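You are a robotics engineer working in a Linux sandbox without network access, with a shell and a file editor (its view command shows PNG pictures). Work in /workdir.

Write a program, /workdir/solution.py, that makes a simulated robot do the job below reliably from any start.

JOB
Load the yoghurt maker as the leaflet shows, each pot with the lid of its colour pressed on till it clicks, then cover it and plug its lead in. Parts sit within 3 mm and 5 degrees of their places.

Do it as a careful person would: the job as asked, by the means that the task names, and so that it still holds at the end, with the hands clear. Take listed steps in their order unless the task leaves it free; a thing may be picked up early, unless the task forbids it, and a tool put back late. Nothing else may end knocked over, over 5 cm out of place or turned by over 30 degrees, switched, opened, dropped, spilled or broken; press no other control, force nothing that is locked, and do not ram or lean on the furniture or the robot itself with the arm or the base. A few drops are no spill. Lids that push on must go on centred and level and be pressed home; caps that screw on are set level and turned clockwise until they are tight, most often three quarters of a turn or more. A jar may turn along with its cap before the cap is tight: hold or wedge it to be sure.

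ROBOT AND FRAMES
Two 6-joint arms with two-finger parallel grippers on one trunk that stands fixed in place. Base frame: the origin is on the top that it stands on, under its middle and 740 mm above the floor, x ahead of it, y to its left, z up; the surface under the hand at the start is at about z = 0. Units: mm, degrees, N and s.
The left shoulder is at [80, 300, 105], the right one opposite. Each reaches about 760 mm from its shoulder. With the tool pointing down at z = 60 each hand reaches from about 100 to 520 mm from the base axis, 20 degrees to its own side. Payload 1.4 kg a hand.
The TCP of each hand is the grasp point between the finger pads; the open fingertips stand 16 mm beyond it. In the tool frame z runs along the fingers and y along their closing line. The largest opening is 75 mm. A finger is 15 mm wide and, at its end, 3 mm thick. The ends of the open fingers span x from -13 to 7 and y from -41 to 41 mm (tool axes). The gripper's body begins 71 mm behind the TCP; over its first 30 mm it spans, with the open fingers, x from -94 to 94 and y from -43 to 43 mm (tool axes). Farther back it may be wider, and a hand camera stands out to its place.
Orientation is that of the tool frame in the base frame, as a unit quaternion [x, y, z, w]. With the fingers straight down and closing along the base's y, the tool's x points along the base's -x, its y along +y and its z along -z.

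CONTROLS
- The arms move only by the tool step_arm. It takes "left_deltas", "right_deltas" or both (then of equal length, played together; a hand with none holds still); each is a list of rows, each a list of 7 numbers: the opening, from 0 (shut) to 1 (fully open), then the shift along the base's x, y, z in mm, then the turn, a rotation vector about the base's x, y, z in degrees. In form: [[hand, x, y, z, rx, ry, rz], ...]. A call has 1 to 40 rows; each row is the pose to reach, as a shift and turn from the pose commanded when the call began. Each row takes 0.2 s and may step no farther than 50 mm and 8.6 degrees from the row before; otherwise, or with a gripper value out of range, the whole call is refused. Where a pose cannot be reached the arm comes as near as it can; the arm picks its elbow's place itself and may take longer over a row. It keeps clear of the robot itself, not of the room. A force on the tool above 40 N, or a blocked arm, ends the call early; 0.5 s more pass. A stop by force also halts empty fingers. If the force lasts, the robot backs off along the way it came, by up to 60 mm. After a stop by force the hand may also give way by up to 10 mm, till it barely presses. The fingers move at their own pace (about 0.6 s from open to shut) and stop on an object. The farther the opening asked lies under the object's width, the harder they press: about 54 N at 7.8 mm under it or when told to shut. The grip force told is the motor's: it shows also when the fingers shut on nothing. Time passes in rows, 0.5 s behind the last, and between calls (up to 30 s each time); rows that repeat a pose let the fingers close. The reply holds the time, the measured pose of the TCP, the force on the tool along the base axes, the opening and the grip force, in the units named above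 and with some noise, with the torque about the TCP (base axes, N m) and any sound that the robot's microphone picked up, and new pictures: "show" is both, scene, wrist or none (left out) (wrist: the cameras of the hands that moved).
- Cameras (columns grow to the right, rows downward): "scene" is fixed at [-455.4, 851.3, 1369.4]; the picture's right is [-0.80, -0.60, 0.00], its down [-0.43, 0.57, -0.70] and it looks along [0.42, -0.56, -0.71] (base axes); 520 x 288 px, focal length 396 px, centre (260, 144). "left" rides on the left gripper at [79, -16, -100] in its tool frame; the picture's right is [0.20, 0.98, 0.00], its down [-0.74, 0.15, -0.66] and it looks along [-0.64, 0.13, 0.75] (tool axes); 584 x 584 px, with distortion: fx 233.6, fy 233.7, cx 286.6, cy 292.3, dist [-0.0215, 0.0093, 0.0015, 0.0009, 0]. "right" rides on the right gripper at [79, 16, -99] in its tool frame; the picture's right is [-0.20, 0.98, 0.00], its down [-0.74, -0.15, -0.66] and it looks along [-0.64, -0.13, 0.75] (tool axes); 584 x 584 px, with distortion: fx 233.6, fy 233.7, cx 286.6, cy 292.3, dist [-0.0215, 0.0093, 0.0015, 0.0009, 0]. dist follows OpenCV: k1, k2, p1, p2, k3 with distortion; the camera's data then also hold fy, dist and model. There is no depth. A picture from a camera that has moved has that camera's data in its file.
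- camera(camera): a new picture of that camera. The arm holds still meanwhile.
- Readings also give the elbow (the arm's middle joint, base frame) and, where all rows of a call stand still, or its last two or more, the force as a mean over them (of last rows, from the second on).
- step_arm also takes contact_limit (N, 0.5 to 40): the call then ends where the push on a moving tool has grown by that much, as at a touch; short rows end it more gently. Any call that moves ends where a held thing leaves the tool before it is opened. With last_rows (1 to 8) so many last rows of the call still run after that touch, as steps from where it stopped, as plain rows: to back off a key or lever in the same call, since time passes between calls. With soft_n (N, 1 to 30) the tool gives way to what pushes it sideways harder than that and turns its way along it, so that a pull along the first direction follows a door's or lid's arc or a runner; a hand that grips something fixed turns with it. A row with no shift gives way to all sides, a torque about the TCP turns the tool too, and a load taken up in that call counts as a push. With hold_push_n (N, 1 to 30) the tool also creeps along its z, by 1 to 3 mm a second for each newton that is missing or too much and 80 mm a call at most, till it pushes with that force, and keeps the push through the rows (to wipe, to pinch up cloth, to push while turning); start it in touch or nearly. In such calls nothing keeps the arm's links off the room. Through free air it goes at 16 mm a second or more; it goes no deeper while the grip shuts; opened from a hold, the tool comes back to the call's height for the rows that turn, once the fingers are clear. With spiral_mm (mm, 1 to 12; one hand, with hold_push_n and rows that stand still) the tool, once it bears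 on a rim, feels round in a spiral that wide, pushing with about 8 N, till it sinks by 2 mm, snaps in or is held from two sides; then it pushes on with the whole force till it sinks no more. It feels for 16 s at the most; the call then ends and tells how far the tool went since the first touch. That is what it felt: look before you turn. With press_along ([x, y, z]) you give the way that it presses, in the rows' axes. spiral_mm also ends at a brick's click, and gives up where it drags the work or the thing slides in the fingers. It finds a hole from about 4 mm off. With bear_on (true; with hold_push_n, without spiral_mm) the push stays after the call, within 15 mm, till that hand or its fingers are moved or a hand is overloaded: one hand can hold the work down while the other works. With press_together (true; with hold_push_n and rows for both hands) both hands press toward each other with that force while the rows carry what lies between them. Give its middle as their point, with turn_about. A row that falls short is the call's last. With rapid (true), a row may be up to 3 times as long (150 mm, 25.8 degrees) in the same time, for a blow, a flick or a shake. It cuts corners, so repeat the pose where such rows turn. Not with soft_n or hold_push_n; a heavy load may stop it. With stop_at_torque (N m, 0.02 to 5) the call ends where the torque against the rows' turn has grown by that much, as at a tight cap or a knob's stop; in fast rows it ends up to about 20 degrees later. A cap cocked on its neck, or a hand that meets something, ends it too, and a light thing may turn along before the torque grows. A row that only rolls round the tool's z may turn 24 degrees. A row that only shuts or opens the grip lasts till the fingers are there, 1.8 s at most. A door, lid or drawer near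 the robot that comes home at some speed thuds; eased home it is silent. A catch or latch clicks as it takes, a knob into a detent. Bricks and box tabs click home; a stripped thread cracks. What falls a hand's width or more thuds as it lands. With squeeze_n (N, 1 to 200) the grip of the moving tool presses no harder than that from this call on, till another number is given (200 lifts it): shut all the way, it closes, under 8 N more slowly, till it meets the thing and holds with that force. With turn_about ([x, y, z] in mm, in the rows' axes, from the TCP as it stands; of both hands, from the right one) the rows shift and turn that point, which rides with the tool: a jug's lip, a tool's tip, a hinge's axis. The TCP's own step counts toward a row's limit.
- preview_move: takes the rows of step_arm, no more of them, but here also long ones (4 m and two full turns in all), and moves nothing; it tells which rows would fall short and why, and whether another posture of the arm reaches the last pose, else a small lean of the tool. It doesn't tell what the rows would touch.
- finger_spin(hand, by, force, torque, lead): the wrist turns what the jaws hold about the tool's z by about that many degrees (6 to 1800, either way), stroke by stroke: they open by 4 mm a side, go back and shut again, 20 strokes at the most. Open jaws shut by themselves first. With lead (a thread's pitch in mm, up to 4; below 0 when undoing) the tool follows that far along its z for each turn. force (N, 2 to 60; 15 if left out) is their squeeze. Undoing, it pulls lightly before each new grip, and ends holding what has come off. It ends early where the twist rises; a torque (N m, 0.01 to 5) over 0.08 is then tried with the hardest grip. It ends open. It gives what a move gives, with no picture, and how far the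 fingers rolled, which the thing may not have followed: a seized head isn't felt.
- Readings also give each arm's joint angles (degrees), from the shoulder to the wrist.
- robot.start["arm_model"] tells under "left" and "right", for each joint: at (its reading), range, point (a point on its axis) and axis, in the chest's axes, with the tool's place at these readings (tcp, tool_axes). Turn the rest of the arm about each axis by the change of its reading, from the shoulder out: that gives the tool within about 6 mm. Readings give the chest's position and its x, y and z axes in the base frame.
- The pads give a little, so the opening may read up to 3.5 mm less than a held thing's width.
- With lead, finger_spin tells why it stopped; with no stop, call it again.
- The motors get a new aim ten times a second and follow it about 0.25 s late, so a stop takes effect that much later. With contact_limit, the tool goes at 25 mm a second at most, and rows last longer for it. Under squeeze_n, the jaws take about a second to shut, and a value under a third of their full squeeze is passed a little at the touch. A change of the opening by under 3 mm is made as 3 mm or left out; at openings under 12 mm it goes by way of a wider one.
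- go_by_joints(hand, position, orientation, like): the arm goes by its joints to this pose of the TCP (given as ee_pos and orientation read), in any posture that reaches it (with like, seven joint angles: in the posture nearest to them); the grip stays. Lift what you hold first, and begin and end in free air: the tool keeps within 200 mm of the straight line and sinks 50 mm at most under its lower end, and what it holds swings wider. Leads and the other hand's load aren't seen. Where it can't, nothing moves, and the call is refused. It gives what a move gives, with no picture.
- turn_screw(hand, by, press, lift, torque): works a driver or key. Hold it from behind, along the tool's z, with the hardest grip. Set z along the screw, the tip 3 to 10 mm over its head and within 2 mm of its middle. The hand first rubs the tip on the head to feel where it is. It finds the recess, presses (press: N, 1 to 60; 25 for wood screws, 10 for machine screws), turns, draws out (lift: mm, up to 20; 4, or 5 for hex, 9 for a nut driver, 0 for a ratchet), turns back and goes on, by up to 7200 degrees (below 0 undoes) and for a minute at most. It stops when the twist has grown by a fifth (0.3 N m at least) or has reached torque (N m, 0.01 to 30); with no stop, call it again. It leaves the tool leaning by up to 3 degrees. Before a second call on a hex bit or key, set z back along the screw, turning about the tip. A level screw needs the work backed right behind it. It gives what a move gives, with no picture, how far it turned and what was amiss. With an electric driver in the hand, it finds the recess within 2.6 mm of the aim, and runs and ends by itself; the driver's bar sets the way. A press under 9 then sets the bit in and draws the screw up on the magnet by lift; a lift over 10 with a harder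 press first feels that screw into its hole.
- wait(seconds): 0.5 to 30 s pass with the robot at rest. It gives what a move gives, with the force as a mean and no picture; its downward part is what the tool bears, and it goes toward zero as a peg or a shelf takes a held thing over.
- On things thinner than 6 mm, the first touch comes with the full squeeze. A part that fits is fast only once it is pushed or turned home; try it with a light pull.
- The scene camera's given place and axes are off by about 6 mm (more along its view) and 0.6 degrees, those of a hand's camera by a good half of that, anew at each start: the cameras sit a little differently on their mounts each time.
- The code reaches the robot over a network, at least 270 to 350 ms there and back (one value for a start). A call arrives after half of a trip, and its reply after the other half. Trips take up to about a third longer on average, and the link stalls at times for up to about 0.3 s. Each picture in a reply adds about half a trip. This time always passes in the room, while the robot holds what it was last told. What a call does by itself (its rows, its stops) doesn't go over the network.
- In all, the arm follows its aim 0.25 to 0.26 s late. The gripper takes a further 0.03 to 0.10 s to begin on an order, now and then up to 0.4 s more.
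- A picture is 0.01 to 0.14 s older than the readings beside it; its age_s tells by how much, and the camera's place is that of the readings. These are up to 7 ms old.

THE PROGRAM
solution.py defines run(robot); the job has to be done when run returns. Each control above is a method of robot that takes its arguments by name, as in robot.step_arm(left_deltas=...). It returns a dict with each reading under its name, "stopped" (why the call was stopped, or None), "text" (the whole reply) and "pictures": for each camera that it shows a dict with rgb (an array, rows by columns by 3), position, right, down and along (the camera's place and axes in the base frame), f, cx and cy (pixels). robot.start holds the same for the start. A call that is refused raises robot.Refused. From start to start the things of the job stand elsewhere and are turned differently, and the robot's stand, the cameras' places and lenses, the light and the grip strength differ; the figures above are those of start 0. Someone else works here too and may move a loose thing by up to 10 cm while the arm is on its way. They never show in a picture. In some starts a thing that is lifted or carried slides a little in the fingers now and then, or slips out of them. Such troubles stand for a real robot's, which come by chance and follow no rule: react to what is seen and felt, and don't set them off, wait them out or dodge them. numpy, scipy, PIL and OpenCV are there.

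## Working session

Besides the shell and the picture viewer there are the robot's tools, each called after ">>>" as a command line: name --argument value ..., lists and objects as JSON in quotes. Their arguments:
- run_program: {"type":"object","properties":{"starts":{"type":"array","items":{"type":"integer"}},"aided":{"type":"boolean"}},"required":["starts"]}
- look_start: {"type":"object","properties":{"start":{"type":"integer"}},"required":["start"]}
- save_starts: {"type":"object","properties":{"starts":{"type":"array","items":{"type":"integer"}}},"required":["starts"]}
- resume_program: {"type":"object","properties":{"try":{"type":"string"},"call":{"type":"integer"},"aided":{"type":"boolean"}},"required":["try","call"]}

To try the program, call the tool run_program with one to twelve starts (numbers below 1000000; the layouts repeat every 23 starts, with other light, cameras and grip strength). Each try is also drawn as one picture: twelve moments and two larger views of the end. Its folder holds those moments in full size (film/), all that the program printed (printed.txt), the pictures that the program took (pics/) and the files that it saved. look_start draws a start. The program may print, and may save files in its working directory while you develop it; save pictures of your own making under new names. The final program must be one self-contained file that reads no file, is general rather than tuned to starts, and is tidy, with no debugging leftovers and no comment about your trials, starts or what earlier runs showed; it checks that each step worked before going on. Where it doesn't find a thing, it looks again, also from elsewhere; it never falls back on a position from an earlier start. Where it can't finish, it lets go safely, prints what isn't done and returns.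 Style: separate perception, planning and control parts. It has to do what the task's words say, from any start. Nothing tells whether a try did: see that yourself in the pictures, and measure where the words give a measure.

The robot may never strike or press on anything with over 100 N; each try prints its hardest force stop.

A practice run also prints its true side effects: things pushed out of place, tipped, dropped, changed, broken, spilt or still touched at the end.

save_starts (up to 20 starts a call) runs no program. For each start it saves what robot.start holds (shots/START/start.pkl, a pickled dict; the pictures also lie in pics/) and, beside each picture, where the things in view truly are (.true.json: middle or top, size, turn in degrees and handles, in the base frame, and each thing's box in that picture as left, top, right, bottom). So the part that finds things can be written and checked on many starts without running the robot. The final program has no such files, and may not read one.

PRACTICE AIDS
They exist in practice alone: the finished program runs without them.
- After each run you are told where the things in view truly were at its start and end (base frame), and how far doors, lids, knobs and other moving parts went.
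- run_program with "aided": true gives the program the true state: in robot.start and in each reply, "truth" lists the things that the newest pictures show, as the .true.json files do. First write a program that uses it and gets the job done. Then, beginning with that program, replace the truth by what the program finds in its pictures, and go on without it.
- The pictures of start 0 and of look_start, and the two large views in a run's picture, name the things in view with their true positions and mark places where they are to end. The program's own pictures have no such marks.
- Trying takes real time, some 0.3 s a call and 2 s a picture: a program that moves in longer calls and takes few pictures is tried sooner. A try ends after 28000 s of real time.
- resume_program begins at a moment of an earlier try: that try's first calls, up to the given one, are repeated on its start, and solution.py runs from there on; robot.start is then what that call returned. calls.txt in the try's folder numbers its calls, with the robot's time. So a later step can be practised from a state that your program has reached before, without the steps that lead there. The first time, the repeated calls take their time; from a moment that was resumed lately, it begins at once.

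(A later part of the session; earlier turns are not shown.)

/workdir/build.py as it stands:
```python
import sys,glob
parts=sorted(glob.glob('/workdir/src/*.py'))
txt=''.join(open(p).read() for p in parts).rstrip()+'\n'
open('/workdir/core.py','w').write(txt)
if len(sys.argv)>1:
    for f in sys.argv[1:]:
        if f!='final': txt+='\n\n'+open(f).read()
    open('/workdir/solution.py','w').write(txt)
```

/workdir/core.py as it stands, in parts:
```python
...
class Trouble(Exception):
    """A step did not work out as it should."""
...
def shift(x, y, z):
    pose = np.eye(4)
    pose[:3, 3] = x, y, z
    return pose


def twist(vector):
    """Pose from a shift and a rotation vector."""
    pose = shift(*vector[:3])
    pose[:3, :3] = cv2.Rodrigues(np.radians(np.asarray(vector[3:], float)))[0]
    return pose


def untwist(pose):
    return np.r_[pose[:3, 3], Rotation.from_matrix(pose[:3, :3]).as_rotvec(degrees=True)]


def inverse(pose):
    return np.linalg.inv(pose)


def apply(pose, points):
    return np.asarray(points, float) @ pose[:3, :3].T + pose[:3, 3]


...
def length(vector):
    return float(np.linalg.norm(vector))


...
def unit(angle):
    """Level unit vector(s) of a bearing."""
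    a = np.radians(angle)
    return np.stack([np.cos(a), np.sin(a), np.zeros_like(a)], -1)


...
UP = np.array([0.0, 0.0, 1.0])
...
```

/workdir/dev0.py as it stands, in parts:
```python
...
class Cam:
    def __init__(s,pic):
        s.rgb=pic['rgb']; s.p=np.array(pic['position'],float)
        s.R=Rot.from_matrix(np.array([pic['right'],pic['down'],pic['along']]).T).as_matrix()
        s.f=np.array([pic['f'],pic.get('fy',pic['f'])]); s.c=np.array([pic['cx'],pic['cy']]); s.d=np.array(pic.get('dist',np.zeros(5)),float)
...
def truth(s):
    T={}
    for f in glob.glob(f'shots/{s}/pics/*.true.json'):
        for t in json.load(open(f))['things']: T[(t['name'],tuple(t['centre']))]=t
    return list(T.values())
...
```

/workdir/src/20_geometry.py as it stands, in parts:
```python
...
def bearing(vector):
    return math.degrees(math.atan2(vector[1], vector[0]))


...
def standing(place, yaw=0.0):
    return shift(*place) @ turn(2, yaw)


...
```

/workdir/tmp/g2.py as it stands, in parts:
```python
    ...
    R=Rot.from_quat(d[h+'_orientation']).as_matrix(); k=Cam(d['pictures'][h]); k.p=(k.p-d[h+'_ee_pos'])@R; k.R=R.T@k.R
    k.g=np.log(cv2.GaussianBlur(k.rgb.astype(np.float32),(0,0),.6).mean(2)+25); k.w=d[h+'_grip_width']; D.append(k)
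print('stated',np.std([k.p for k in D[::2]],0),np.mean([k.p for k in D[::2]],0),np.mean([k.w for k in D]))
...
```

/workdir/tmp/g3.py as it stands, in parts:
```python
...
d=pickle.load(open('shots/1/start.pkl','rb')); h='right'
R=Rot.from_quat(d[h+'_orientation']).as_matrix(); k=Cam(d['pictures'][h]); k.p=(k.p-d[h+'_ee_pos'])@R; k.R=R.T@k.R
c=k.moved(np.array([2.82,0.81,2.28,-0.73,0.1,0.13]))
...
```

View /workdir/tmp/a.png

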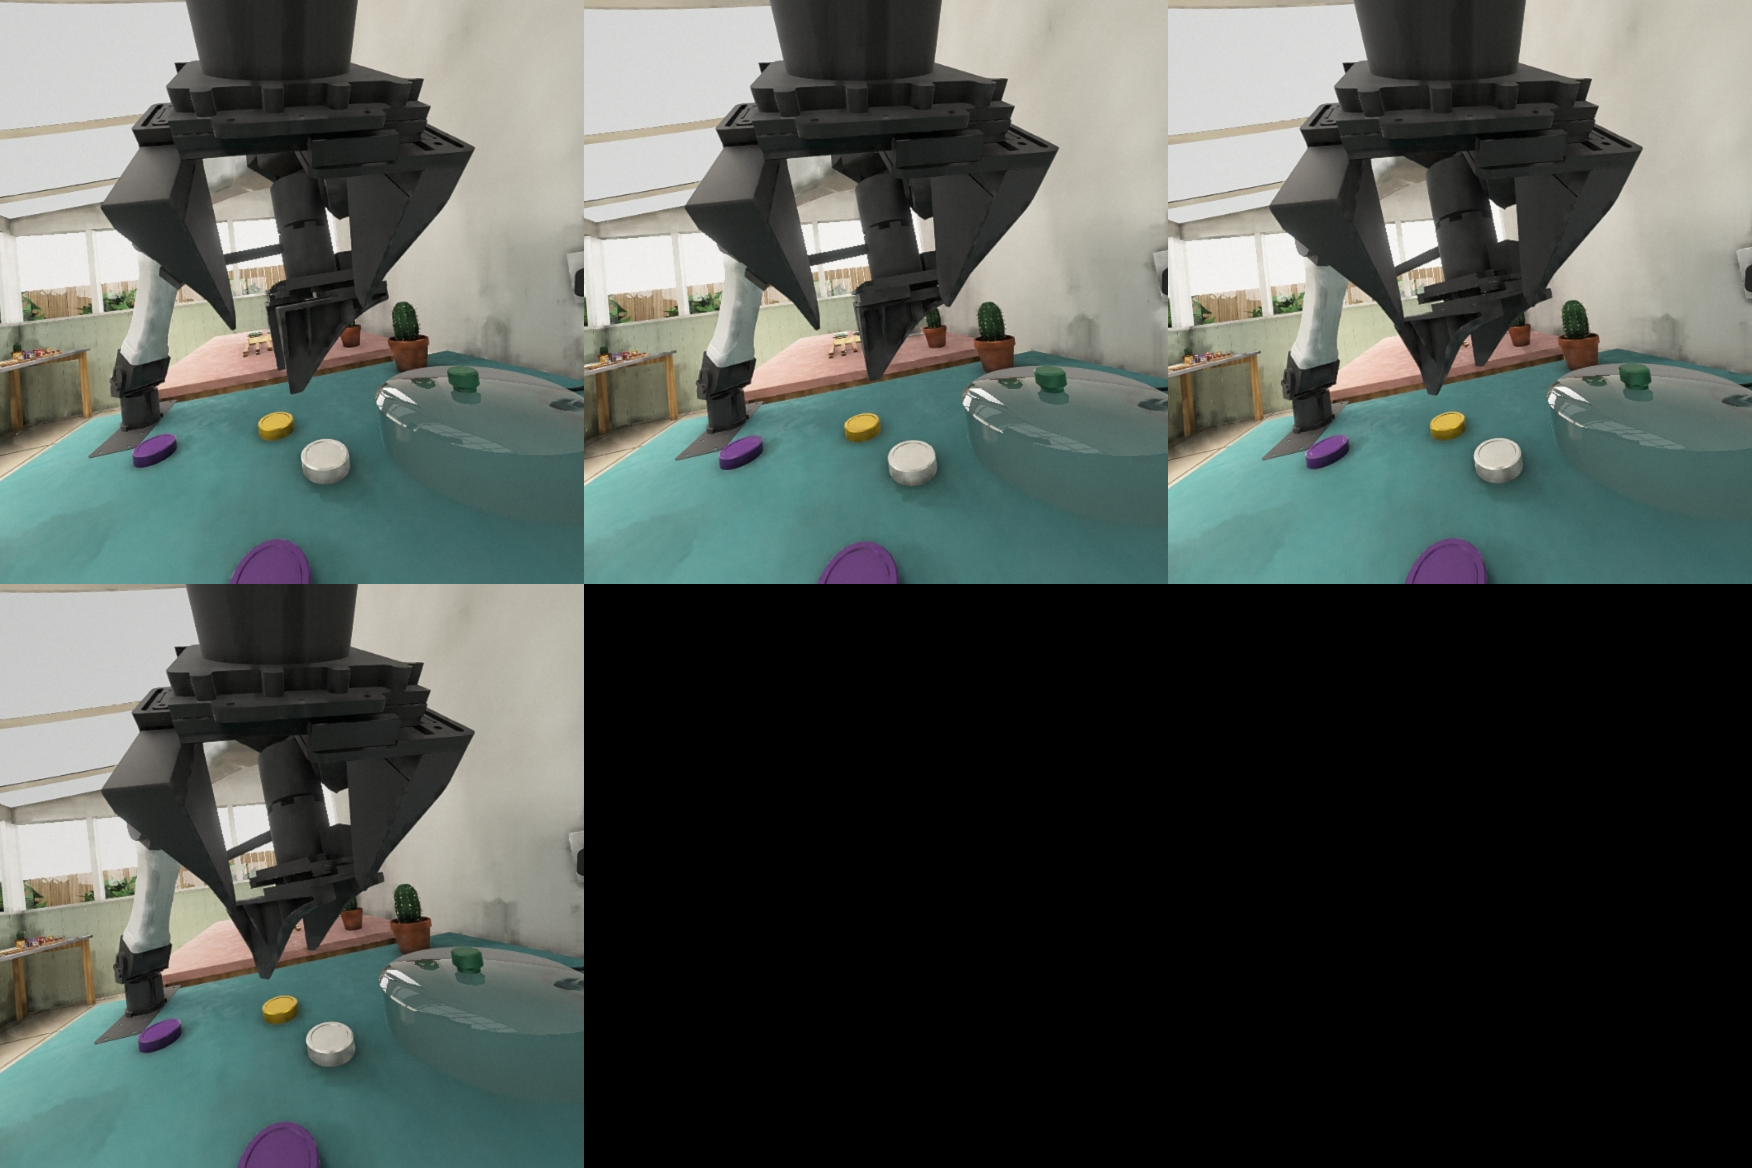

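```bash
cd /workdir && cat > src/30_view.py <<'E'

# =============================================================================
# Perception: pictures and edge fitting
# =============================================================================

# An edge's tone is the mix of R, G and B that drops from its inside to its outside.
ANY, LIGHT, DARK = (0, 0, 0), (0.33, 0.33, 0.33), (-0.33, -0.33, -0.33)
TONES = {"yellow": (0.7, 0.1, -0.8), "purple": (0.6, -1.0, 0.4), "white": (0.8, 0, 0), "green": (-0.3, 0.9, -1.0)}

# One finger, from its gripping face, and the hand's body, in the tool frame.
FINGER = np.array([[6.5, 0, 16], [-6.5, 0, 16], [6.5, 2.5, 16], [-6.5, 2.5, 16], [11, 0, -71],
                   [11, 21.5, -57], [11, 21.5, -71], [-62, 0, -66], [-62, 21.5, -66]])
FULL_OPENING = 75.0


def finger_corners(opening):
    return [(FINGER + [0, opening / 2, 0]) * [1, side, 1] for side in (1, -1)]


class View:
    """A hand camera's picture, white-balanced on the grey of the gripper."""
    GREY_PATCH = np.s_[480:580, 262:332]
    BODY = np.s_[392:, 80:505]

    def __init__(self, picture, mount, tool, opening):
        self.picture, self.mount, self.tool, self.opening = picture, mount, tool, opening
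        self.focal = np.array([picture["f"], picture.get("fy", picture["f"])])
        self.centre = np.array([picture["cx"], picture["cy"]])
        self.distortion = picture.get("dist", [0.0] * 5)
        rgb = cv2.GaussianBlur(np.asarray(picture["rgb"], np.float32), (0, 0), 0.7)
        grey = rgb[self.GREY_PATCH].mean((0, 1))
        gain = grey.mean() / grey
        self.image = np.minimum(rgb * gain, 255 * gain.min()).astype(np.float32)
        self.classes, self.level = self._classify(grey.mean())
        self.clear = self._clear_of_hand()
        self.blockers = []

    def _classify(self, grey):
        """Colour class masks, and the table's brightness."""
        red, green, blue = cv2.split(self.image + 12)
        a, b = np.log(red / green), np.log(blue / green)
        table = (a < -0.2) & (np.abs(b) < 0.12)
        level = float(np.median(green[table])) if table.sum() > 3000 else 2.3 * grey + 12
        neutral = (np.abs(a) < 0.17) & (np.abs(b) < 0.2)
        masks = {"table": table,
                 "yellow": (b < -0.33) & (a > -0.2) & (a < 0.33) & (red > 0.55 * level),
                 "purple": (b > 0.2) & (a > 0.08),
                 "green": (a < -0.25) & (b < -0.14),
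                 "pale": neutral & (red > 0.7 * level),
                 "white": neutral & (red > min(1.05 * level, 215)),
                 "dark": neutral & (green < 0.62 * level)}
        return {name: mask.astype(np.float32) for name, mask in masks.items()}, level

    def _clear_of_hand(self):
        hand = np.zeros(self.image.shape[:2], np.uint8)
        for corners in finger_corners(self.opening):
            pixels = self.project(apply(self.tool, corners))
            cv2.fillConvexPoly(hand, cv2.convexHull(np.round(pixels).astype(np.int32)), 1)
        hand[self.BODY] = 1
        hand[[0, -1]] = hand[:, [0, -1]] = 1
        return 1 - cv2.dilate(hand, np.ones((7, 7), np.uint8)).astype(np.float32)

    @property
    def camera(self):
        return self.tool @ self.mount

    @property
    def eye(self):
        return self.camera[:3, 3]

    def project(self, points):
        camera = self.camera
        local = (np.asarray(points, float) - camera[:3, 3]) @ camera[:3, :3]
        depth = np.maximum(local[..., 2], 1e-3)
        x, y = np.clip(local[..., 0] / depth, -2, 2), np.clip(local[..., 1] / depth, -2, 2)
        k1, k2, p1, p2, k3 = self.distortion
        r = x * x + y * y
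        k = 1 + r * (k1 + r * (k2 + r * k3))
        lens = np.stack([x * k + 2 * p1 * x * y + p2 * (r + 2 * x * x),
                         y * k + p1 * (r + 2 * y * y) + 2 * p2 * x * y], -1)
        return lens * self.focal + self.centre

    @staticmethod
    def sample(layer, pixels, how=cv2.INTER_LINEAR):
        grid = np.asarray(pixels, np.float32)
        flat = grid.reshape(-1, grid.shape[-2], 2)
        return cv2.remap(layer, flat, None, how).reshape(grid.shape[:-1] + layer.shape[2:])

    def sees(self, points):
        """Which points are in the picture and hidden by neither hand nor blockers."""
        seen = self.sample(self.clear, self.project(points)) > 0.99
        for pose, radius, height in self.blockers:
            local = inverse(pose)
            seen &= ~crosses_cylinder(apply(local, self.eye), apply(local, points), radius, height)
        return seen

    def share(self, name, points):
        """Share of the visible points that are of a colour class; nan if most are hidden."""
        seen = self.sees(points)
        if seen.mean() < 0.35:
            return math.nan
        return float(self.sample(self.classes[name], self.project(points))[seen].mean())

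    def find_edges(self, pixels, normals, tones, reach):
        """Offsets along the normals to the best edge within reach, and its contrast."""
        steps = np.arange(-reach - 1.25, reach + 1.3, 0.25)
        profile = self.sample(self.image, pixels[:, None] + normals[:, None] * steps[:, None], cv2.INTER_CUBIC)
        drop = profile[:, :-8] - profile[:, 8:]
        toned = np.einsum("nsc,nc->ns", drop, tones)
        strength = np.where(tones.any(1)[:, None], toned, np.linalg.norm(drop, axis=2) / 1.7) / self.level
        before, at, after = strength[:, :-2], strength[:, 1:-1], strength[:, 2:]
        steps = steps[5:-5]
        peaks = np.where((at >= before) & (at > after), at, 0)
        best = np.arange(len(at)), np.argmax(peaks * np.exp(-0.6 * (steps / reach) ** 2), 1)
        bend = np.minimum(before[best] - 2 * at[best] + after[best], -1e-9)
        return steps[best[1]] + np.clip((before[best] - after[best]) / bend, -1, 1) / 8, peaks[best]


def crosses_cylinder(eye, points, radius, height):
    """Which sight lines from the eye to the points pass through an upright cylinder."""
    ray = points - eye
    a = np.maximum(ray[..., 0] ** 2 + ray[..., 1] ** 2, 1e-9)
    b = ray[..., :2] @ eye[:2] / a
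    root = np.sqrt(np.maximum(b * b - (eye[:2] @ eye[:2] - radius ** 2) / a, 0))
    rise = np.where(np.abs(ray[..., 2]) < 1e-9, 1e-9, ray[..., 2])
    foot, top = -eye[2] / rise, (height - eye[2]) / rise
    enter = np.maximum(np.maximum(-b - root, np.minimum(foot, top)), 0)
    leave = np.minimum(np.minimum(-b + root, np.maximum(foot, top)), 1)
    return leave > enter


def edge(start, end, tone, count=8):
    """Samples of a straight edge that has its inside on the left, as rows (point, tangent, tone)."""
    start, end = np.asarray(start, float), np.asarray(end, float)
    points = start + np.outer((np.arange(count) + 1) / (count + 1), end - start)
    return np.c_[points, np.tile(np.r_[(end - start) / length(end - start), tone], (count, 1))]


def arc(radius, z, tone, eye=None, side=0, centre=(0, 0, 0), count=48):
    """Samples of a level circle: all of it, or its side that faces (1) or shuns (-1) the eye."""
    angles = np.arange(count) * 360 / count
    points = np.add(centre, radius * unit(angles)) + z * UP
    rows = np.c_[points, unit(angles + 90), np.tile(tone, (count, 1))]
    if side:
        sight = (eye - points) / np.linalg.norm(eye - points, axis=1)[:, None]
        rows = rows[side * (sight * unit(angles)).sum(1) > 0.03]
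    return rows


@dataclass
class Fit:
    pose: np.ndarray
    share: float        # of the visible edge samples that the picture confirms
    count: int          # of confirmed samples
    spread: np.ndarray  # remaining uncertainty along and about the thing's axes


def fit_edges(view, shape, start, freedom, reaches=(8, 5, 3, 2), faint=0.03, masked=True):
    """Move a shape from its start pose till its edges lie on those of the picture.

    shape(eye) gives the edge samples seen from an eye in its own frame; freedom holds
    the expected errors of the start pose, as a shift and a turn in that frame.
    """
    freedom = np.maximum(np.asarray(freedom, float), 1e-3)
    x, nudges = np.zeros(6), np.eye(6) * 0.01
    for reach in reaches:
        pose = start @ twist(x)
        rows = shape(apply(inverse(pose), view.eye))
        if masked and len(rows):
            rows = rows[view.sees(apply(pose, rows[:, :3]))]
        if len(rows) < 6:
            return Fit(start, 0.0, 0, freedom)
        points = rows[:, :3]
        pixels = view.project(apply(pose, points))
        along = view.project(apply(pose, points + 0.1 * rows[:, 3:6])) - pixels
        normals = along[:, ::-1] * [-1, 1] / np.maximum(np.linalg.norm(along, axis=1), 1e-9)[:, None]
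        offsets, contrast = view.find_edges(pixels, normals, rows[:, 6:], reach)
        slopes = np.stack([((view.project(apply(start @ twist(x + nudge), points)) - pixels) * normals).sum(1)
                           for nudge in nudges], 1) / 0.01
        step, scale = np.zeros(6), max(0.5, reach / 4)
        for width in (4, 2, 1, 1):
            misses = offsets - slopes @ step
            weights = (contrast > faint) / (1 + (misses / (scale * width)) ** 2) / (2 * scale) ** 2
            information = slopes.T @ (slopes * weights[:, None]) + np.diag(freedom ** -2)
            step = np.linalg.solve(information, slopes.T @ (weights * offsets) - x / freedom ** 2)
        x = x + step
    good = (contrast > faint) & (np.abs(offsets - slopes @ step) < 0.8)
    return Fit(start @ twist(x), float(good.mean()), int(good.sum()), np.sqrt(np.diag(np.linalg.inv(information))))


def finger_edges(_eye):
    """The outline of the fully open fingers."""
    near, far, outer = [6.55, 37.5, 15.9], [-6.5, 37.5, 15.9], [6.55, 40, 15.9]
    bend, root, knee, hip = [-16.6, 37.5, 1.6], [-41.2, 37.5, -35.2], [9, 43.4, -14.2], [10.4, 52.7, -40]
    rows = np.vstack([edge(near, far, DARK, 3), edge(far, bend, DARK, 5), edge(bend, root, DARK, 9),
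                      edge(knee, outer, DARK, 8), edge(hip, knee, DARK, 10), edge(outer, near, DARK, 1)])
    return np.vstack([rows, rows * [1, -1, 1, -1, 1, -1, 1, 1, 1]])


def measure_mount(views):
    """The camera's true place on the hand, from where the open fingers show in the pictures."""
    errors = []
    for view in views:
        fit = fit_edges(view, finger_edges, view.tool, [3.3, 3.3, 3.5, 0.35, 0.35, 0.35],
                        (16, 12, 8, 5, 3, 2), masked=False)
        if fit.share > 0.6:
            errors.append(untwist(inverse(view.tool) @ fit.pose))
    if not errors:
        raise Trouble("the fingers are not to be seen in the hand camera")
    return inverse(twist(np.median(errors, 0))) @ views[0].mount

E
cat > dev1.py <<'E'
import os,pickle,glob,json,time,sys
os.system('python3 /workdir/build.py')
from core import *
np.set_printoptions(precision=2,suppress=True,linewidth=200)
def readpose(o,h):
    T=shift(*o[h+'_ee_pos']); T[:3,:3]=Rotation.from_quat(o[h+'_orientation']).as_matrix(); return T
def campose(p):
    T=shift(*p['position']); T[:3,:3]=Rotation.from_matrix(np.array([p['right'],p['down'],p['along']]).T).as_matrix(); return T
def rawview(o,h):
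    T=readpose(o,h); p=o['pictures'][h]; return View(p,inverse(T)@campose(p),T,o[h+'_grip_width'])
def bgr(v): return np.clip(v.image,0,255).astype(np.uint8)[...,::-1].copy()
def dots(im,px,col,s=1,o=(0,0),r=1):
    for p in (np.asarray(px)-o+.5)*s-.5:
        if abs(p).max()<3000: cv2.circle(im,(int(p[0]*16),int(p[1]*16)),int(r*14),col,-1,cv2.LINE_AA,4)
def crop(v,P,half=60,size=400,sets=(),label=None,raw=False):
    c=np.round(v.project(np.array(P))).astype(int); o=c-half
    src=v.picture['rgb'][...,::-1] if raw else bgr(v)
    im=np.pad(src,((600,600),(600,600),(0,0)))[o[1]+600:o[1]+600+2*half,o[0]+600:o[0]+600+2*half]
    im=cv2.resize(im,(size,size),interpolation=cv2.INTER_CUBIC)
    for pts,col in sets: dots(im,v.project(pts),col,size/2/half,o)
    im=im[::-1,::-1].copy()
    if label: cv2.putText(im,str(label),(3,14),0,.5,(0,0,255),1)
    return im
def outline(v,shape,pose):
    r=shape(apply(inverse(pose),v.eye)); P=apply(pose,r[:,:3]); return P[v.sees(P)] if len(P) else P
def tile(ims,cols,out='tmp/a.png'):
    ims=list(ims)
    while len(ims)%cols: ims.append(ims[0]*0)
    cv2.imwrite(out,np.vstack([np.hstack(ims[i:i+cols]) for i in range(0,len(ims),cols)]))
E
cat > tmp/v1.py <<'E'
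from dev1 import *
for f in ['runs/005_start1']+glob.glob('runs/007*'):
    L=pickle.load(open(f+'/log.pkl','rb'))
    for h in ('left','right'):
        V=[rawview(o,h) for o in L if h in o['pictures']][:8]
        E=[]
        for v in V:
            ft=fit_edges(v,finger_edges,v.tool,[3.3,3.3,3.5,.35,.35,.35],(16,12,8,5,3,2),masked=False); E.append(np.r_[untwist(inverse(v.tool)@ft.pose),ft.share])
        print(f,h,np.median(E,0),np.std(E,0),np.min(E,0)[-1],np.std([untwist(inverse(V[0].mount)@v.mount) for v in V],0))
ims=[]
m=measure_mount(V)
for v in V[1:5]:
    v=View(v.picture,m,v.tool,75); im=bgr(v); c=np.zeros_like(im)
    for n,col in dict(table=(90,90,0),yellow=(0,255,255),purple=(255,0,160),green=(0,255,0),pale=(150,150,150),white=(255,255,255),dark=(0,0,160)).items(): c[v.classes[n]>0]=col
    im[v.clear==0]=im[v.clear==0]//2+[0,0,80]
    ims+=[im[::-1,::-1],c[::-1,::-1]]
tile([cv2.resize(i,(450,450)) for i in ims],4)
E
./py tmp/v1.py
```

```text
runs/005_start1 left [ 3.62 -2.31 -4.12 -0.24  0.18  0.1   0.95] [0.23 0.19 0.34 0.02 0.01 0.02 0.03] 0.8888888888888888 [0.21 0.16 0.33 0.05 0.04 0.03]
runs/005_start1 right [-2.8  -1.8  -2.25  0.56 -0.02 -0.2   0.97] [0.17 0.26 0.27 0.05 0.02 0.02 0.04] 0.8472222222222222 [0.28 0.3  0.2  0.04 0.05 0.03]
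runs/007_start6 left [ 0.79  0.7   3.41 -0.47  0.13  0.29  0.95] [0.56 0.47 0.21 0.05 0.03 0.03 0.03] 0.9027777777777778 [0.46 0.43 0.47 0.06 0.06 0.06]
runs/007_start6 right [ 0.51  1.16 -7.51  0.22  0.1  -0.1   0.92] [0.48 0.4  0.11 0.04 0.04 0.03 0.03] 0.875 [0.35 0.3  0.35 0.07 0.05 0.03]
runs/007_start0 left [-0.48  0.52 -1.6  -0.19 -0.03  0.05  0.97] [0.27 0.47 0.08 0.05 0.02 0.02 0.02] 0.9166666666666666 [0.48 0.22 0.15 0.03 0.04 0.04]
runs/007_start0 right [-2.43 -6.59  2.94  0.5   0.07 -0.16  0.91] [0.34 0.23 0.08 0.05 0.04 0.03 0.03] 0.8472222222222222 [0.26 0.24 0.27 0.03 0.04 0.03]
runs/007_start21 left [ 3.99  0.07 -6.53 -0.31  0.12  0.14  0.94] [0.61 0.54 0.2  0.05 0.03 0.02 0.02] 0.9027777777777778 [0.64 0.41 0.34 0.09 0.05 0.04]
runs/007_start21 right [-1.22  0.5  -1.28  0.33  0.02 -0.14  0.97] [0.28 0.25 0.22 0.06 0.03 0.04 0.03] 0.8888888888888888 [0.37 0.22 0.31 0.05 0.08 0.06]
runs/007_start12 left [ 1.75 -2.92 -2.45 -0.27  0.08  0.17  0.96] [0.35 0.51 0.13 0.05 0.02 0.04 0.02] 0.9305555555555556 [0.5  0.27 0.28 0.06 0.06 0.06]
runs/007_start12 right [-1.5  -0.7  -2.56  0.49  0.01 -0.27  0.97] [0.31 0.27 0.28 0.07 0.02 0.03 0.03] 0.9166666666666666 [0.22 0.25 0.33 0.07 0.08 0.07]
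```

View /workdir/tmp/a.png

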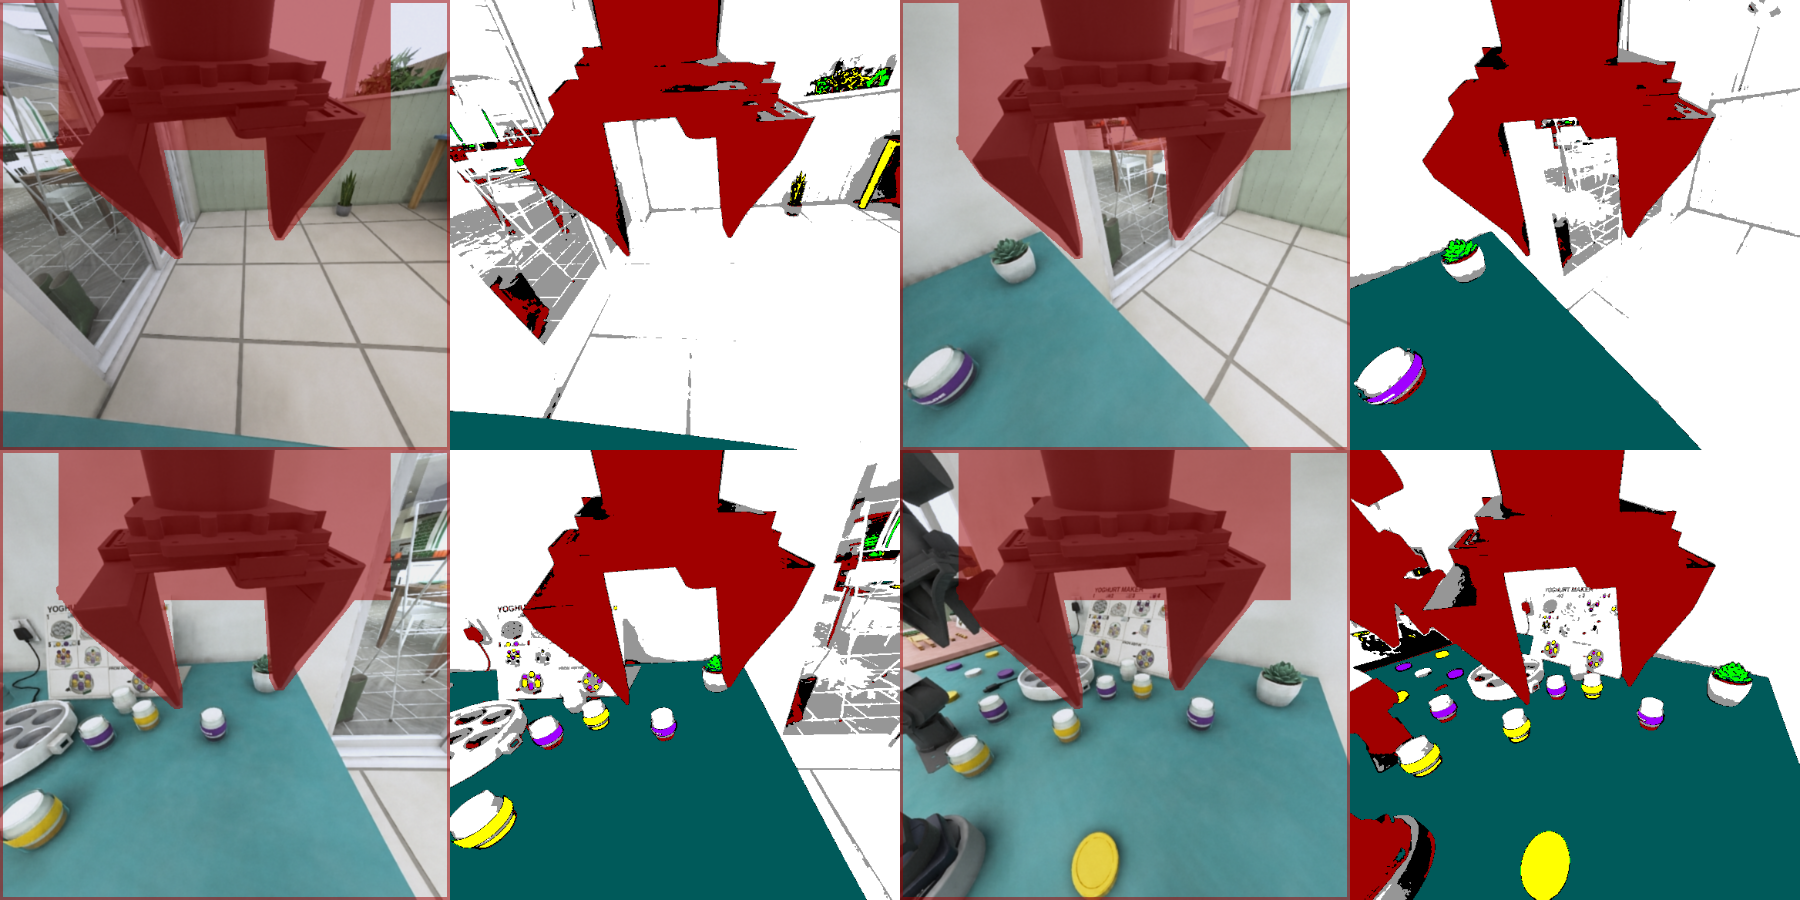

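```bash
cd /workdir && python3 - <<'E'
import re
p='src/30_view.py'; s=open(p).read()
old=s[s.index('    errors = []\n    for view in views:'):]
new='''    errors = []
    for view in views:
        fit = fit_edges(view, finger_edges, view.tool, [3.3, 3.3, 3.5, 0.35, 0.35, 0.35],
                        (16, 12, 8, 5, 3, 2), masked=False)
        if fit.share > 0.6:
            errors.append(untwist(inverse(fit.pose) @ view.camera @ inverse(views[0].mount)))
    if not errors:
        raise Trouble("the fingers are not to be seen in the hand camera")
    return twist(np.median(errors, 0)) @ views[0].mount

'''
open(p,'w').write(s.replace(old,new))
E
cat > tmp/v2.py <<'E'
from dev1 import *
import dev0
S,Xs,V0=pickle.load(open('tmp/ba.pkl','rb')); print(S)
T=dev0.truth(1)
V=[]
for h,c,o in V0:
    v=rawview(o,h); C=np.eye(4); C[:3,:3]=c.R; C[:3,3]=c.p; v.tool=C@inverse(v.mount); v.clear=v._clear_of_hand(); V.append(v)
pickle.dump([(v.picture,v.mount,v.tool) for v in V],open('tmp/v005.pkl','wb'))
C=[]
for t in T:
    if 'yoghurt pot' in t['name']:
        for j,v in enumerate(V):
            P=np.array([t['centre']])
            if v.sees(P+[[0,0,0],[25,0,0],[0,25,0],[-25,0,0],[0,-25,0]]).all(): C.append((length(v.eye-P[0])*(.6 if 'plain' in t['name'] else 1),j,t))
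C.sort(key=lambda c:c[0]); ims=[]
for d,j,t in C[:8]:
    v=V[j]; c=np.array(t['centre'])*[1,1,0]; d=length(v.eye-t['centre'])
    ims.append(crop(v,t['centre'],int(13000/d),440,[(arc(21.4,57.8,ANY,centre=c,count=16)[:,:3],(0,0,255))]+[(arc(27,z,ANY,v.eye,1,c,12)[:,:3],(255,0,0)) for z in (0,10,20,30,40)],f'{j} {d:.0f}'))
tile(ims,4)
E
./py tmp/v2.py
```

```text
[ 355.87 -301.47   89.86  114.73   51.51   71.98   28.24   41.26   27.55   27.34   14.71   22.     57.2 ]
```

View /workdir/tmp/a.png

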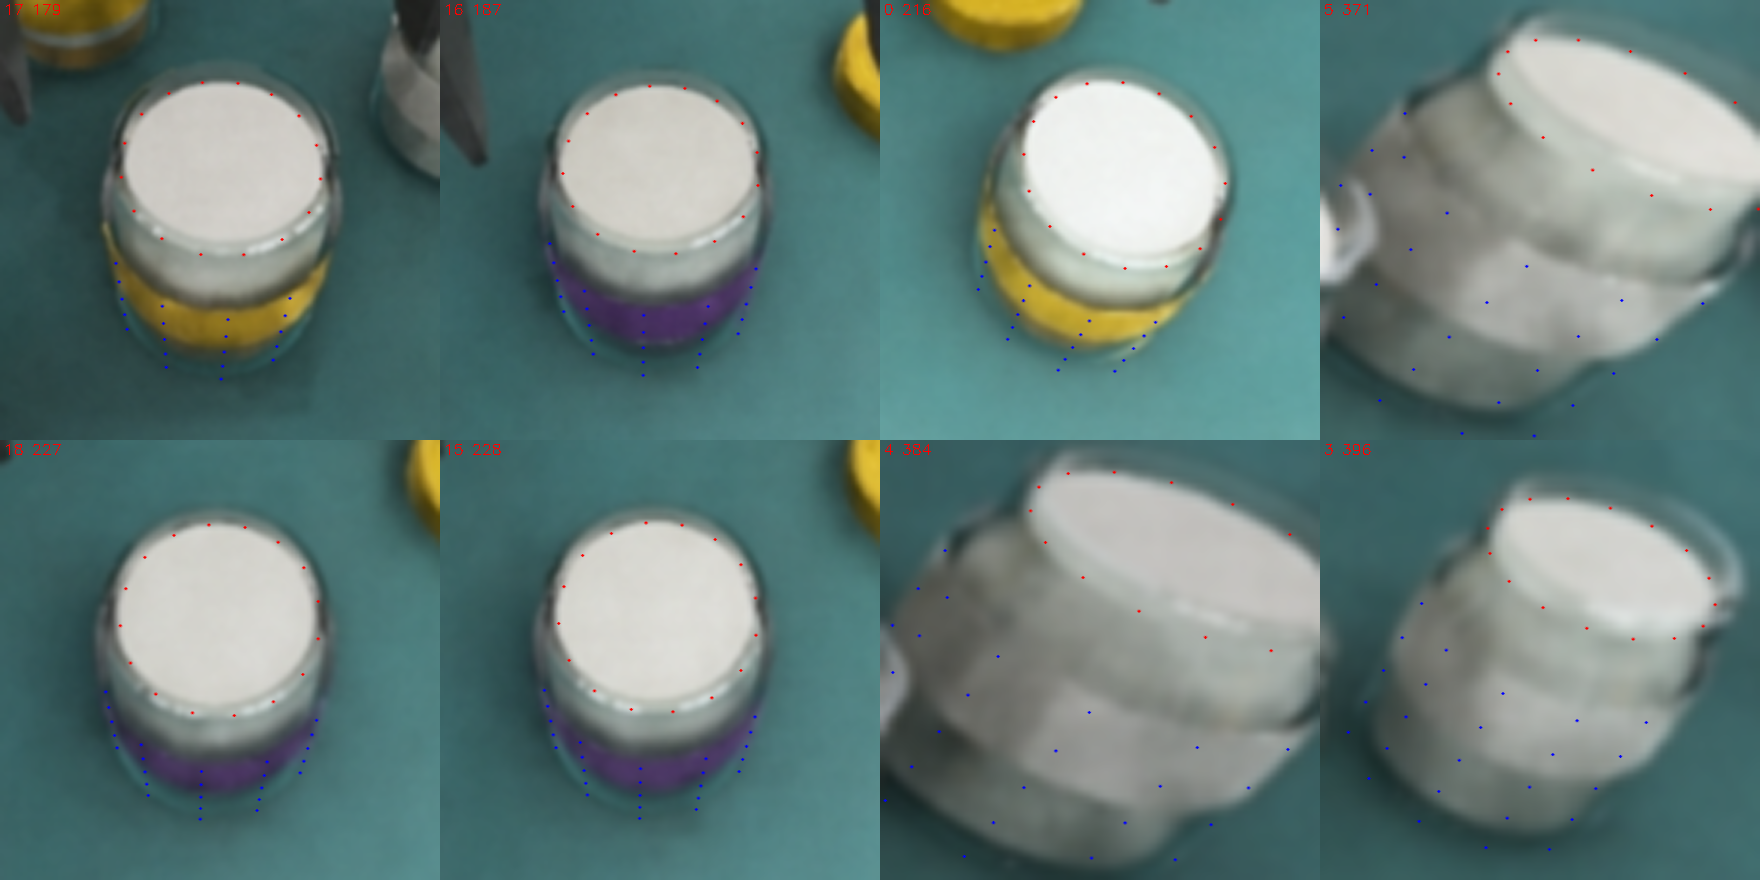

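```bash
cd /workdir && cat > src/40_shapes.py <<'E'

# =============================================================================
# Perception: the things of the job
# =============================================================================

# Every thing's frame lies in the middle of its foot; the maker's x points to its socket.
RADIUS = {"pot": 27.0, "lid": 28.0, "maker": 115.0, "cover": 107.0}
HEIGHT = {"pot": 64.0, "lid": 16.0, "maker": 52.0, "cover": 84.0}
WELLS = np.vstack([np.zeros(3), 72 * unit(np.arange(6) * 60.0)])
WELL_FLOOR, DECK = 24.0, 44.0
FILL_RADIUS, FILL_LEVEL = 21.4, 57.8
LABEL_FOOT, LABEL_TOP = 20.0, 44.0


@dataclass(eq=False)
class Thing:
    kind: str
    colour: str
    pose: np.ndarray
    error: float = 10.0

    @property
    def place(self):
        return self.pose[:3, 3]

    @property
    def cylinder(self):
        return self.pose, RADIUS[self.kind], HEIGHT[self.kind]

    @property
    def name(self):
        return f"{self.colour} {self.kind}".strip()

    def edges(self, eye):
        return {"pot": pot_edges, "lid": lid_edges, "maker": maker_edges}[self.kind](eye, self.colour)


def flanks(radius, foot, top, tone, eye, count=4):
    """The two upright outlines of a cylinder."""
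    half = math.degrees(math.acos(min(1.0, radius / length(eye[:2]))))
    left, right = radius * unit(bearing(eye) - half), radius * unit(bearing(eye) + half)
    return np.vstack([edge(left + top * UP, left + foot * UP, tone, count),
                      edge(right + foot * UP, right + top * UP, tone, count)])


def lid_edges(eye, colour):
    tone = TONES[colour]
    return np.vstack([arc(27.6, 14.7, tone, eye, -1), arc(27.6, 0.5, tone, eye, 1)])


def pot_edges(eye, colour):
    rows = [arc(FILL_RADIUS, FILL_LEVEL, TONES["white"], eye, -1), arc(FILL_RADIUS, FILL_LEVEL, LIGHT, eye, 1, count=24)]
    return np.vstack(rows)


def maker_edges(eye, _colour=""):
    rows = [arc(114.7, 51.3, ANY, eye, -1, count=90)]
    for well in WELLS:
        rows += [arc(29.7, DECK, ANY, eye, 1, well, 30), arc(28.2, 41.2, ANY, eye, -1, well, 30)]
    return np.vstack(rows)


def rings(radii, z, count=16):
    return np.vstack([arc(radius, z, ANY, count=count)[:, :3] for radius in radii])


def front(radius, levels, eye):
    """Points on the side of a cylinder that faces the eye."""
    return np.vstack([radius * unit(bearing(eye) + np.linspace(-50, 50, 9)) + z * UP for z in levels])

E
cat > src/45_find.py <<'E'

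# =============================================================================
# Perception: finding things on the table
# =============================================================================

CELL, SIGHT = 5.0, 850.0
GRID = np.stack(np.meshgrid(np.arange(-120, 900, CELL), np.arange(-860, 861, CELL), [0.0], indexing="ij"), -1)[:, :, 0]


def overhead(view, name, z):
    """A colour class as seen from above on a level plane, and where that plane is seen."""
    pixels = view.project(GRID + z * UP)
    seen = view.sample(view.clear, pixels) * (np.linalg.norm(GRID - view.eye, axis=2) < SIGHT)
    return view.sample(view.classes[name], pixels) * seen, seen


def ring_share(layer, inner, outer, least=0.5):
    """For each cell, the class's share in a ring round it; nan where too little is seen."""
    steps = np.arange(-(outer // CELL), outer // CELL + 1) * CELL
    distance = np.hypot(*np.meshgrid(steps, steps))
    kernel = ((distance >= inner) & (distance <= outer)).astype(np.float32)
    hits, seen = (cv2.filter2D(part, -1, kernel / kernel.sum(), borderType=cv2.BORDER_CONSTANT) for part in layer)
    return np.where(seen > least, hits / np.maximum(seen, 1e-6), np.nan)


def peaks(score, least, apart, most):
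    """Places of the best local maxima of a score over the grid."""
    score = cv2.GaussianBlur(np.nan_to_num(score, nan=0.0), (0, 0), 1)
    cells = np.argwhere((score == ndimage.maximum_filter(score, int(apart / CELL))) & (score > least))
    places = []
    for cell in sorted(map(tuple, cells), key=lambda cell: -score[cell]):
        if all(length(GRID[cell] - other) > apart / 2 for other in places):
            places.append(GRID[cell])
    return places[:most]


def round_spots(view, name, z, radius, most):
    layer = overhead(view, name, z)
    inside, around = ring_share(layer, 0, radius), ring_share(layer, radius + 8, radius + 16, 0.3)
    return peaks(np.where(inside > 0.6, inside - around, 0), 0.3, 45, most)


def pot_colour(view, pose):
    """The flavour's colour of a pot standing there, or None if there is none."""
    eye = apply(inverse(pose), view.eye)
    label = apply(pose, front(27, (26, 32, 38), eye))
    if not view.share("white", apply(pose, rings((6, 12, 17), FILL_LEVEL))) > 0.85:
        return None
    for colour in ("yellow", "purple"):
        if view.share(colour, label) > 0.5:
            return colour
    steep = eye[2] - FILL_LEVEL > 3.5 * length(eye[:2])
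    return "white" if not steep and view.share("pale", label) + view.share("dark", label) > 0.75 else None


def is_lid(view, pose, colour):
    eye = apply(inverse(pose), view.eye)
    return (view.share(colour, apply(pose, rings((6, 13, 19, 24), 15))) > 0.85
            and view.share("table", apply(pose, front(36, (0,), eye))) > 0.5)


@dataclass(eq=False)
class Sighting:
    """One thing in one picture."""
    view: View
    kind: str
    colour: str
    local: np.ndarray   # its middle in the camera's frame
    share: float

    @property
    def place(self):
        """Where its sight line puts its foot on the table."""
        ray = self.view.camera[:3, :3] @ self.local
        return (self.view.eye + ray * (MIDDLE[self.kind] - self.view.eye[2]) / ray[2]) * [1, 1, 0]

    @property
    def error(self):
        """How far that place may be off."""
        distance = length(self.local)
        return 1 + 0.008 * distance ** 2 / max(self.view.eye[2] - MIDDLE[self.kind], 1)


MIDDLE = {"pot": FILL_LEVEL, "lid": 8.0, "maker": DECK, "cover": 80.0}


def sighting(view, kind, colour, fit):
    return Sighting(view, kind, colour, apply(inverse(view.camera) @ fit.pose, MIDDLE[kind] * UP), fit.share)


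def find_pots_and_lids(view, slack):
    """Sightings of pots and lids; slack is the doubt in the camera's tilt, in degrees."""
    found, blockers = [], list(view.blockers)

    def try_place(kind, colour, place):
        rise = 1.5 + math.radians(slack) * length(place - view.eye)
        fit = fit_edges(view, Thing(kind, colour, None).edges, standing(place), [rise + 8, rise + 8, rise, 0, 0, 0])
        if fit.share < 0.6 or fit.count < 14 or abs(fit.pose[2, 3]) > 3 * rise:
            return
        colour = pot_colour(view, fit.pose) if kind == "pot" else colour if is_lid(view, fit.pose, colour) else None
        if colour:
            found.append(sighting(view, kind, colour, fit))
            view.blockers.append((fit.pose, RADIUS[kind], HEIGHT[kind]))

    for place in sorted(round_spots(view, "white", FILL_LEVEL, 19, 14), key=lambda place: length(place - view.eye)):
        try_place("pot", "white", place)
    for colour in ("yellow", "purple", "white"):
        for place in round_spots(view, colour, 10, 26, 8):
            try_place("lid", colour, place)
    view.blockers = blockers
    return found


def group(sightings, gate):
    """Sort sightings into groups that show the same thing, the best supported first."""
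    groups = []
    for one in sorted(sightings, key=lambda one: one.error):
        near = [(length(one.place - members[0].place), index) for index, members in enumerate(groups)
                if (members[0].kind, members[0].colour) == (one.kind, one.colour)
                and all(other.view is not one.view for other in members)]
        if near and min(near)[0] < gate(one):
            groups[min(near)[1]].append(one)
        else:
            groups.append([one])
    return sorted(groups, key=lambda members: -sum(one.share ** 2 / one.error ** 0.5 for one in members))

E
cat > tmp/v3.py <<'E'
from dev1 import *
ims=[]
for f in sorted(glob.glob('runs/007*'))[:4]:
    L=pickle.load(open(f+'/log.pkl','rb')); t0=time.time(); n=0
    T={(t['name'],tuple(t['centre'])) for o in L for t in o.get('truth',[])}
    for h in ('left','right'):
        V=[rawview(o,h) for o in L if h in o['pictures']]; m=measure_mount(V)
        for v in V[1:]:
            v=View(v.picture,m,v.tool,75); S=find_pots_and_lids(v,3); n+=len(S)
            im=bgr(v)
            for s in S:
                p=v.project(apply(v.camera,s.local)); cv2.circle(im,tuple(map(int,p)),14,dict(white=(0,0,255),yellow=(0,160,255),purple=(255,0,255))[s.colour],2 if s.kind=='lid' else 5)
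            if '21' in f: ims.append(cv2.resize(im[:420][::-1,::-1],None,fx=.78,fy=.78))
    print(f,n,time.time()-t0)
tile(ims,4)
E
./py tmp/v3.py
```

```text
runs/007_start0 50 5.834566354751587
runs/007_start12 47 2.573431968688965
runs/007_start21 48 2.668518543243408
runs/007_start6 48 3.4119436740875244
```

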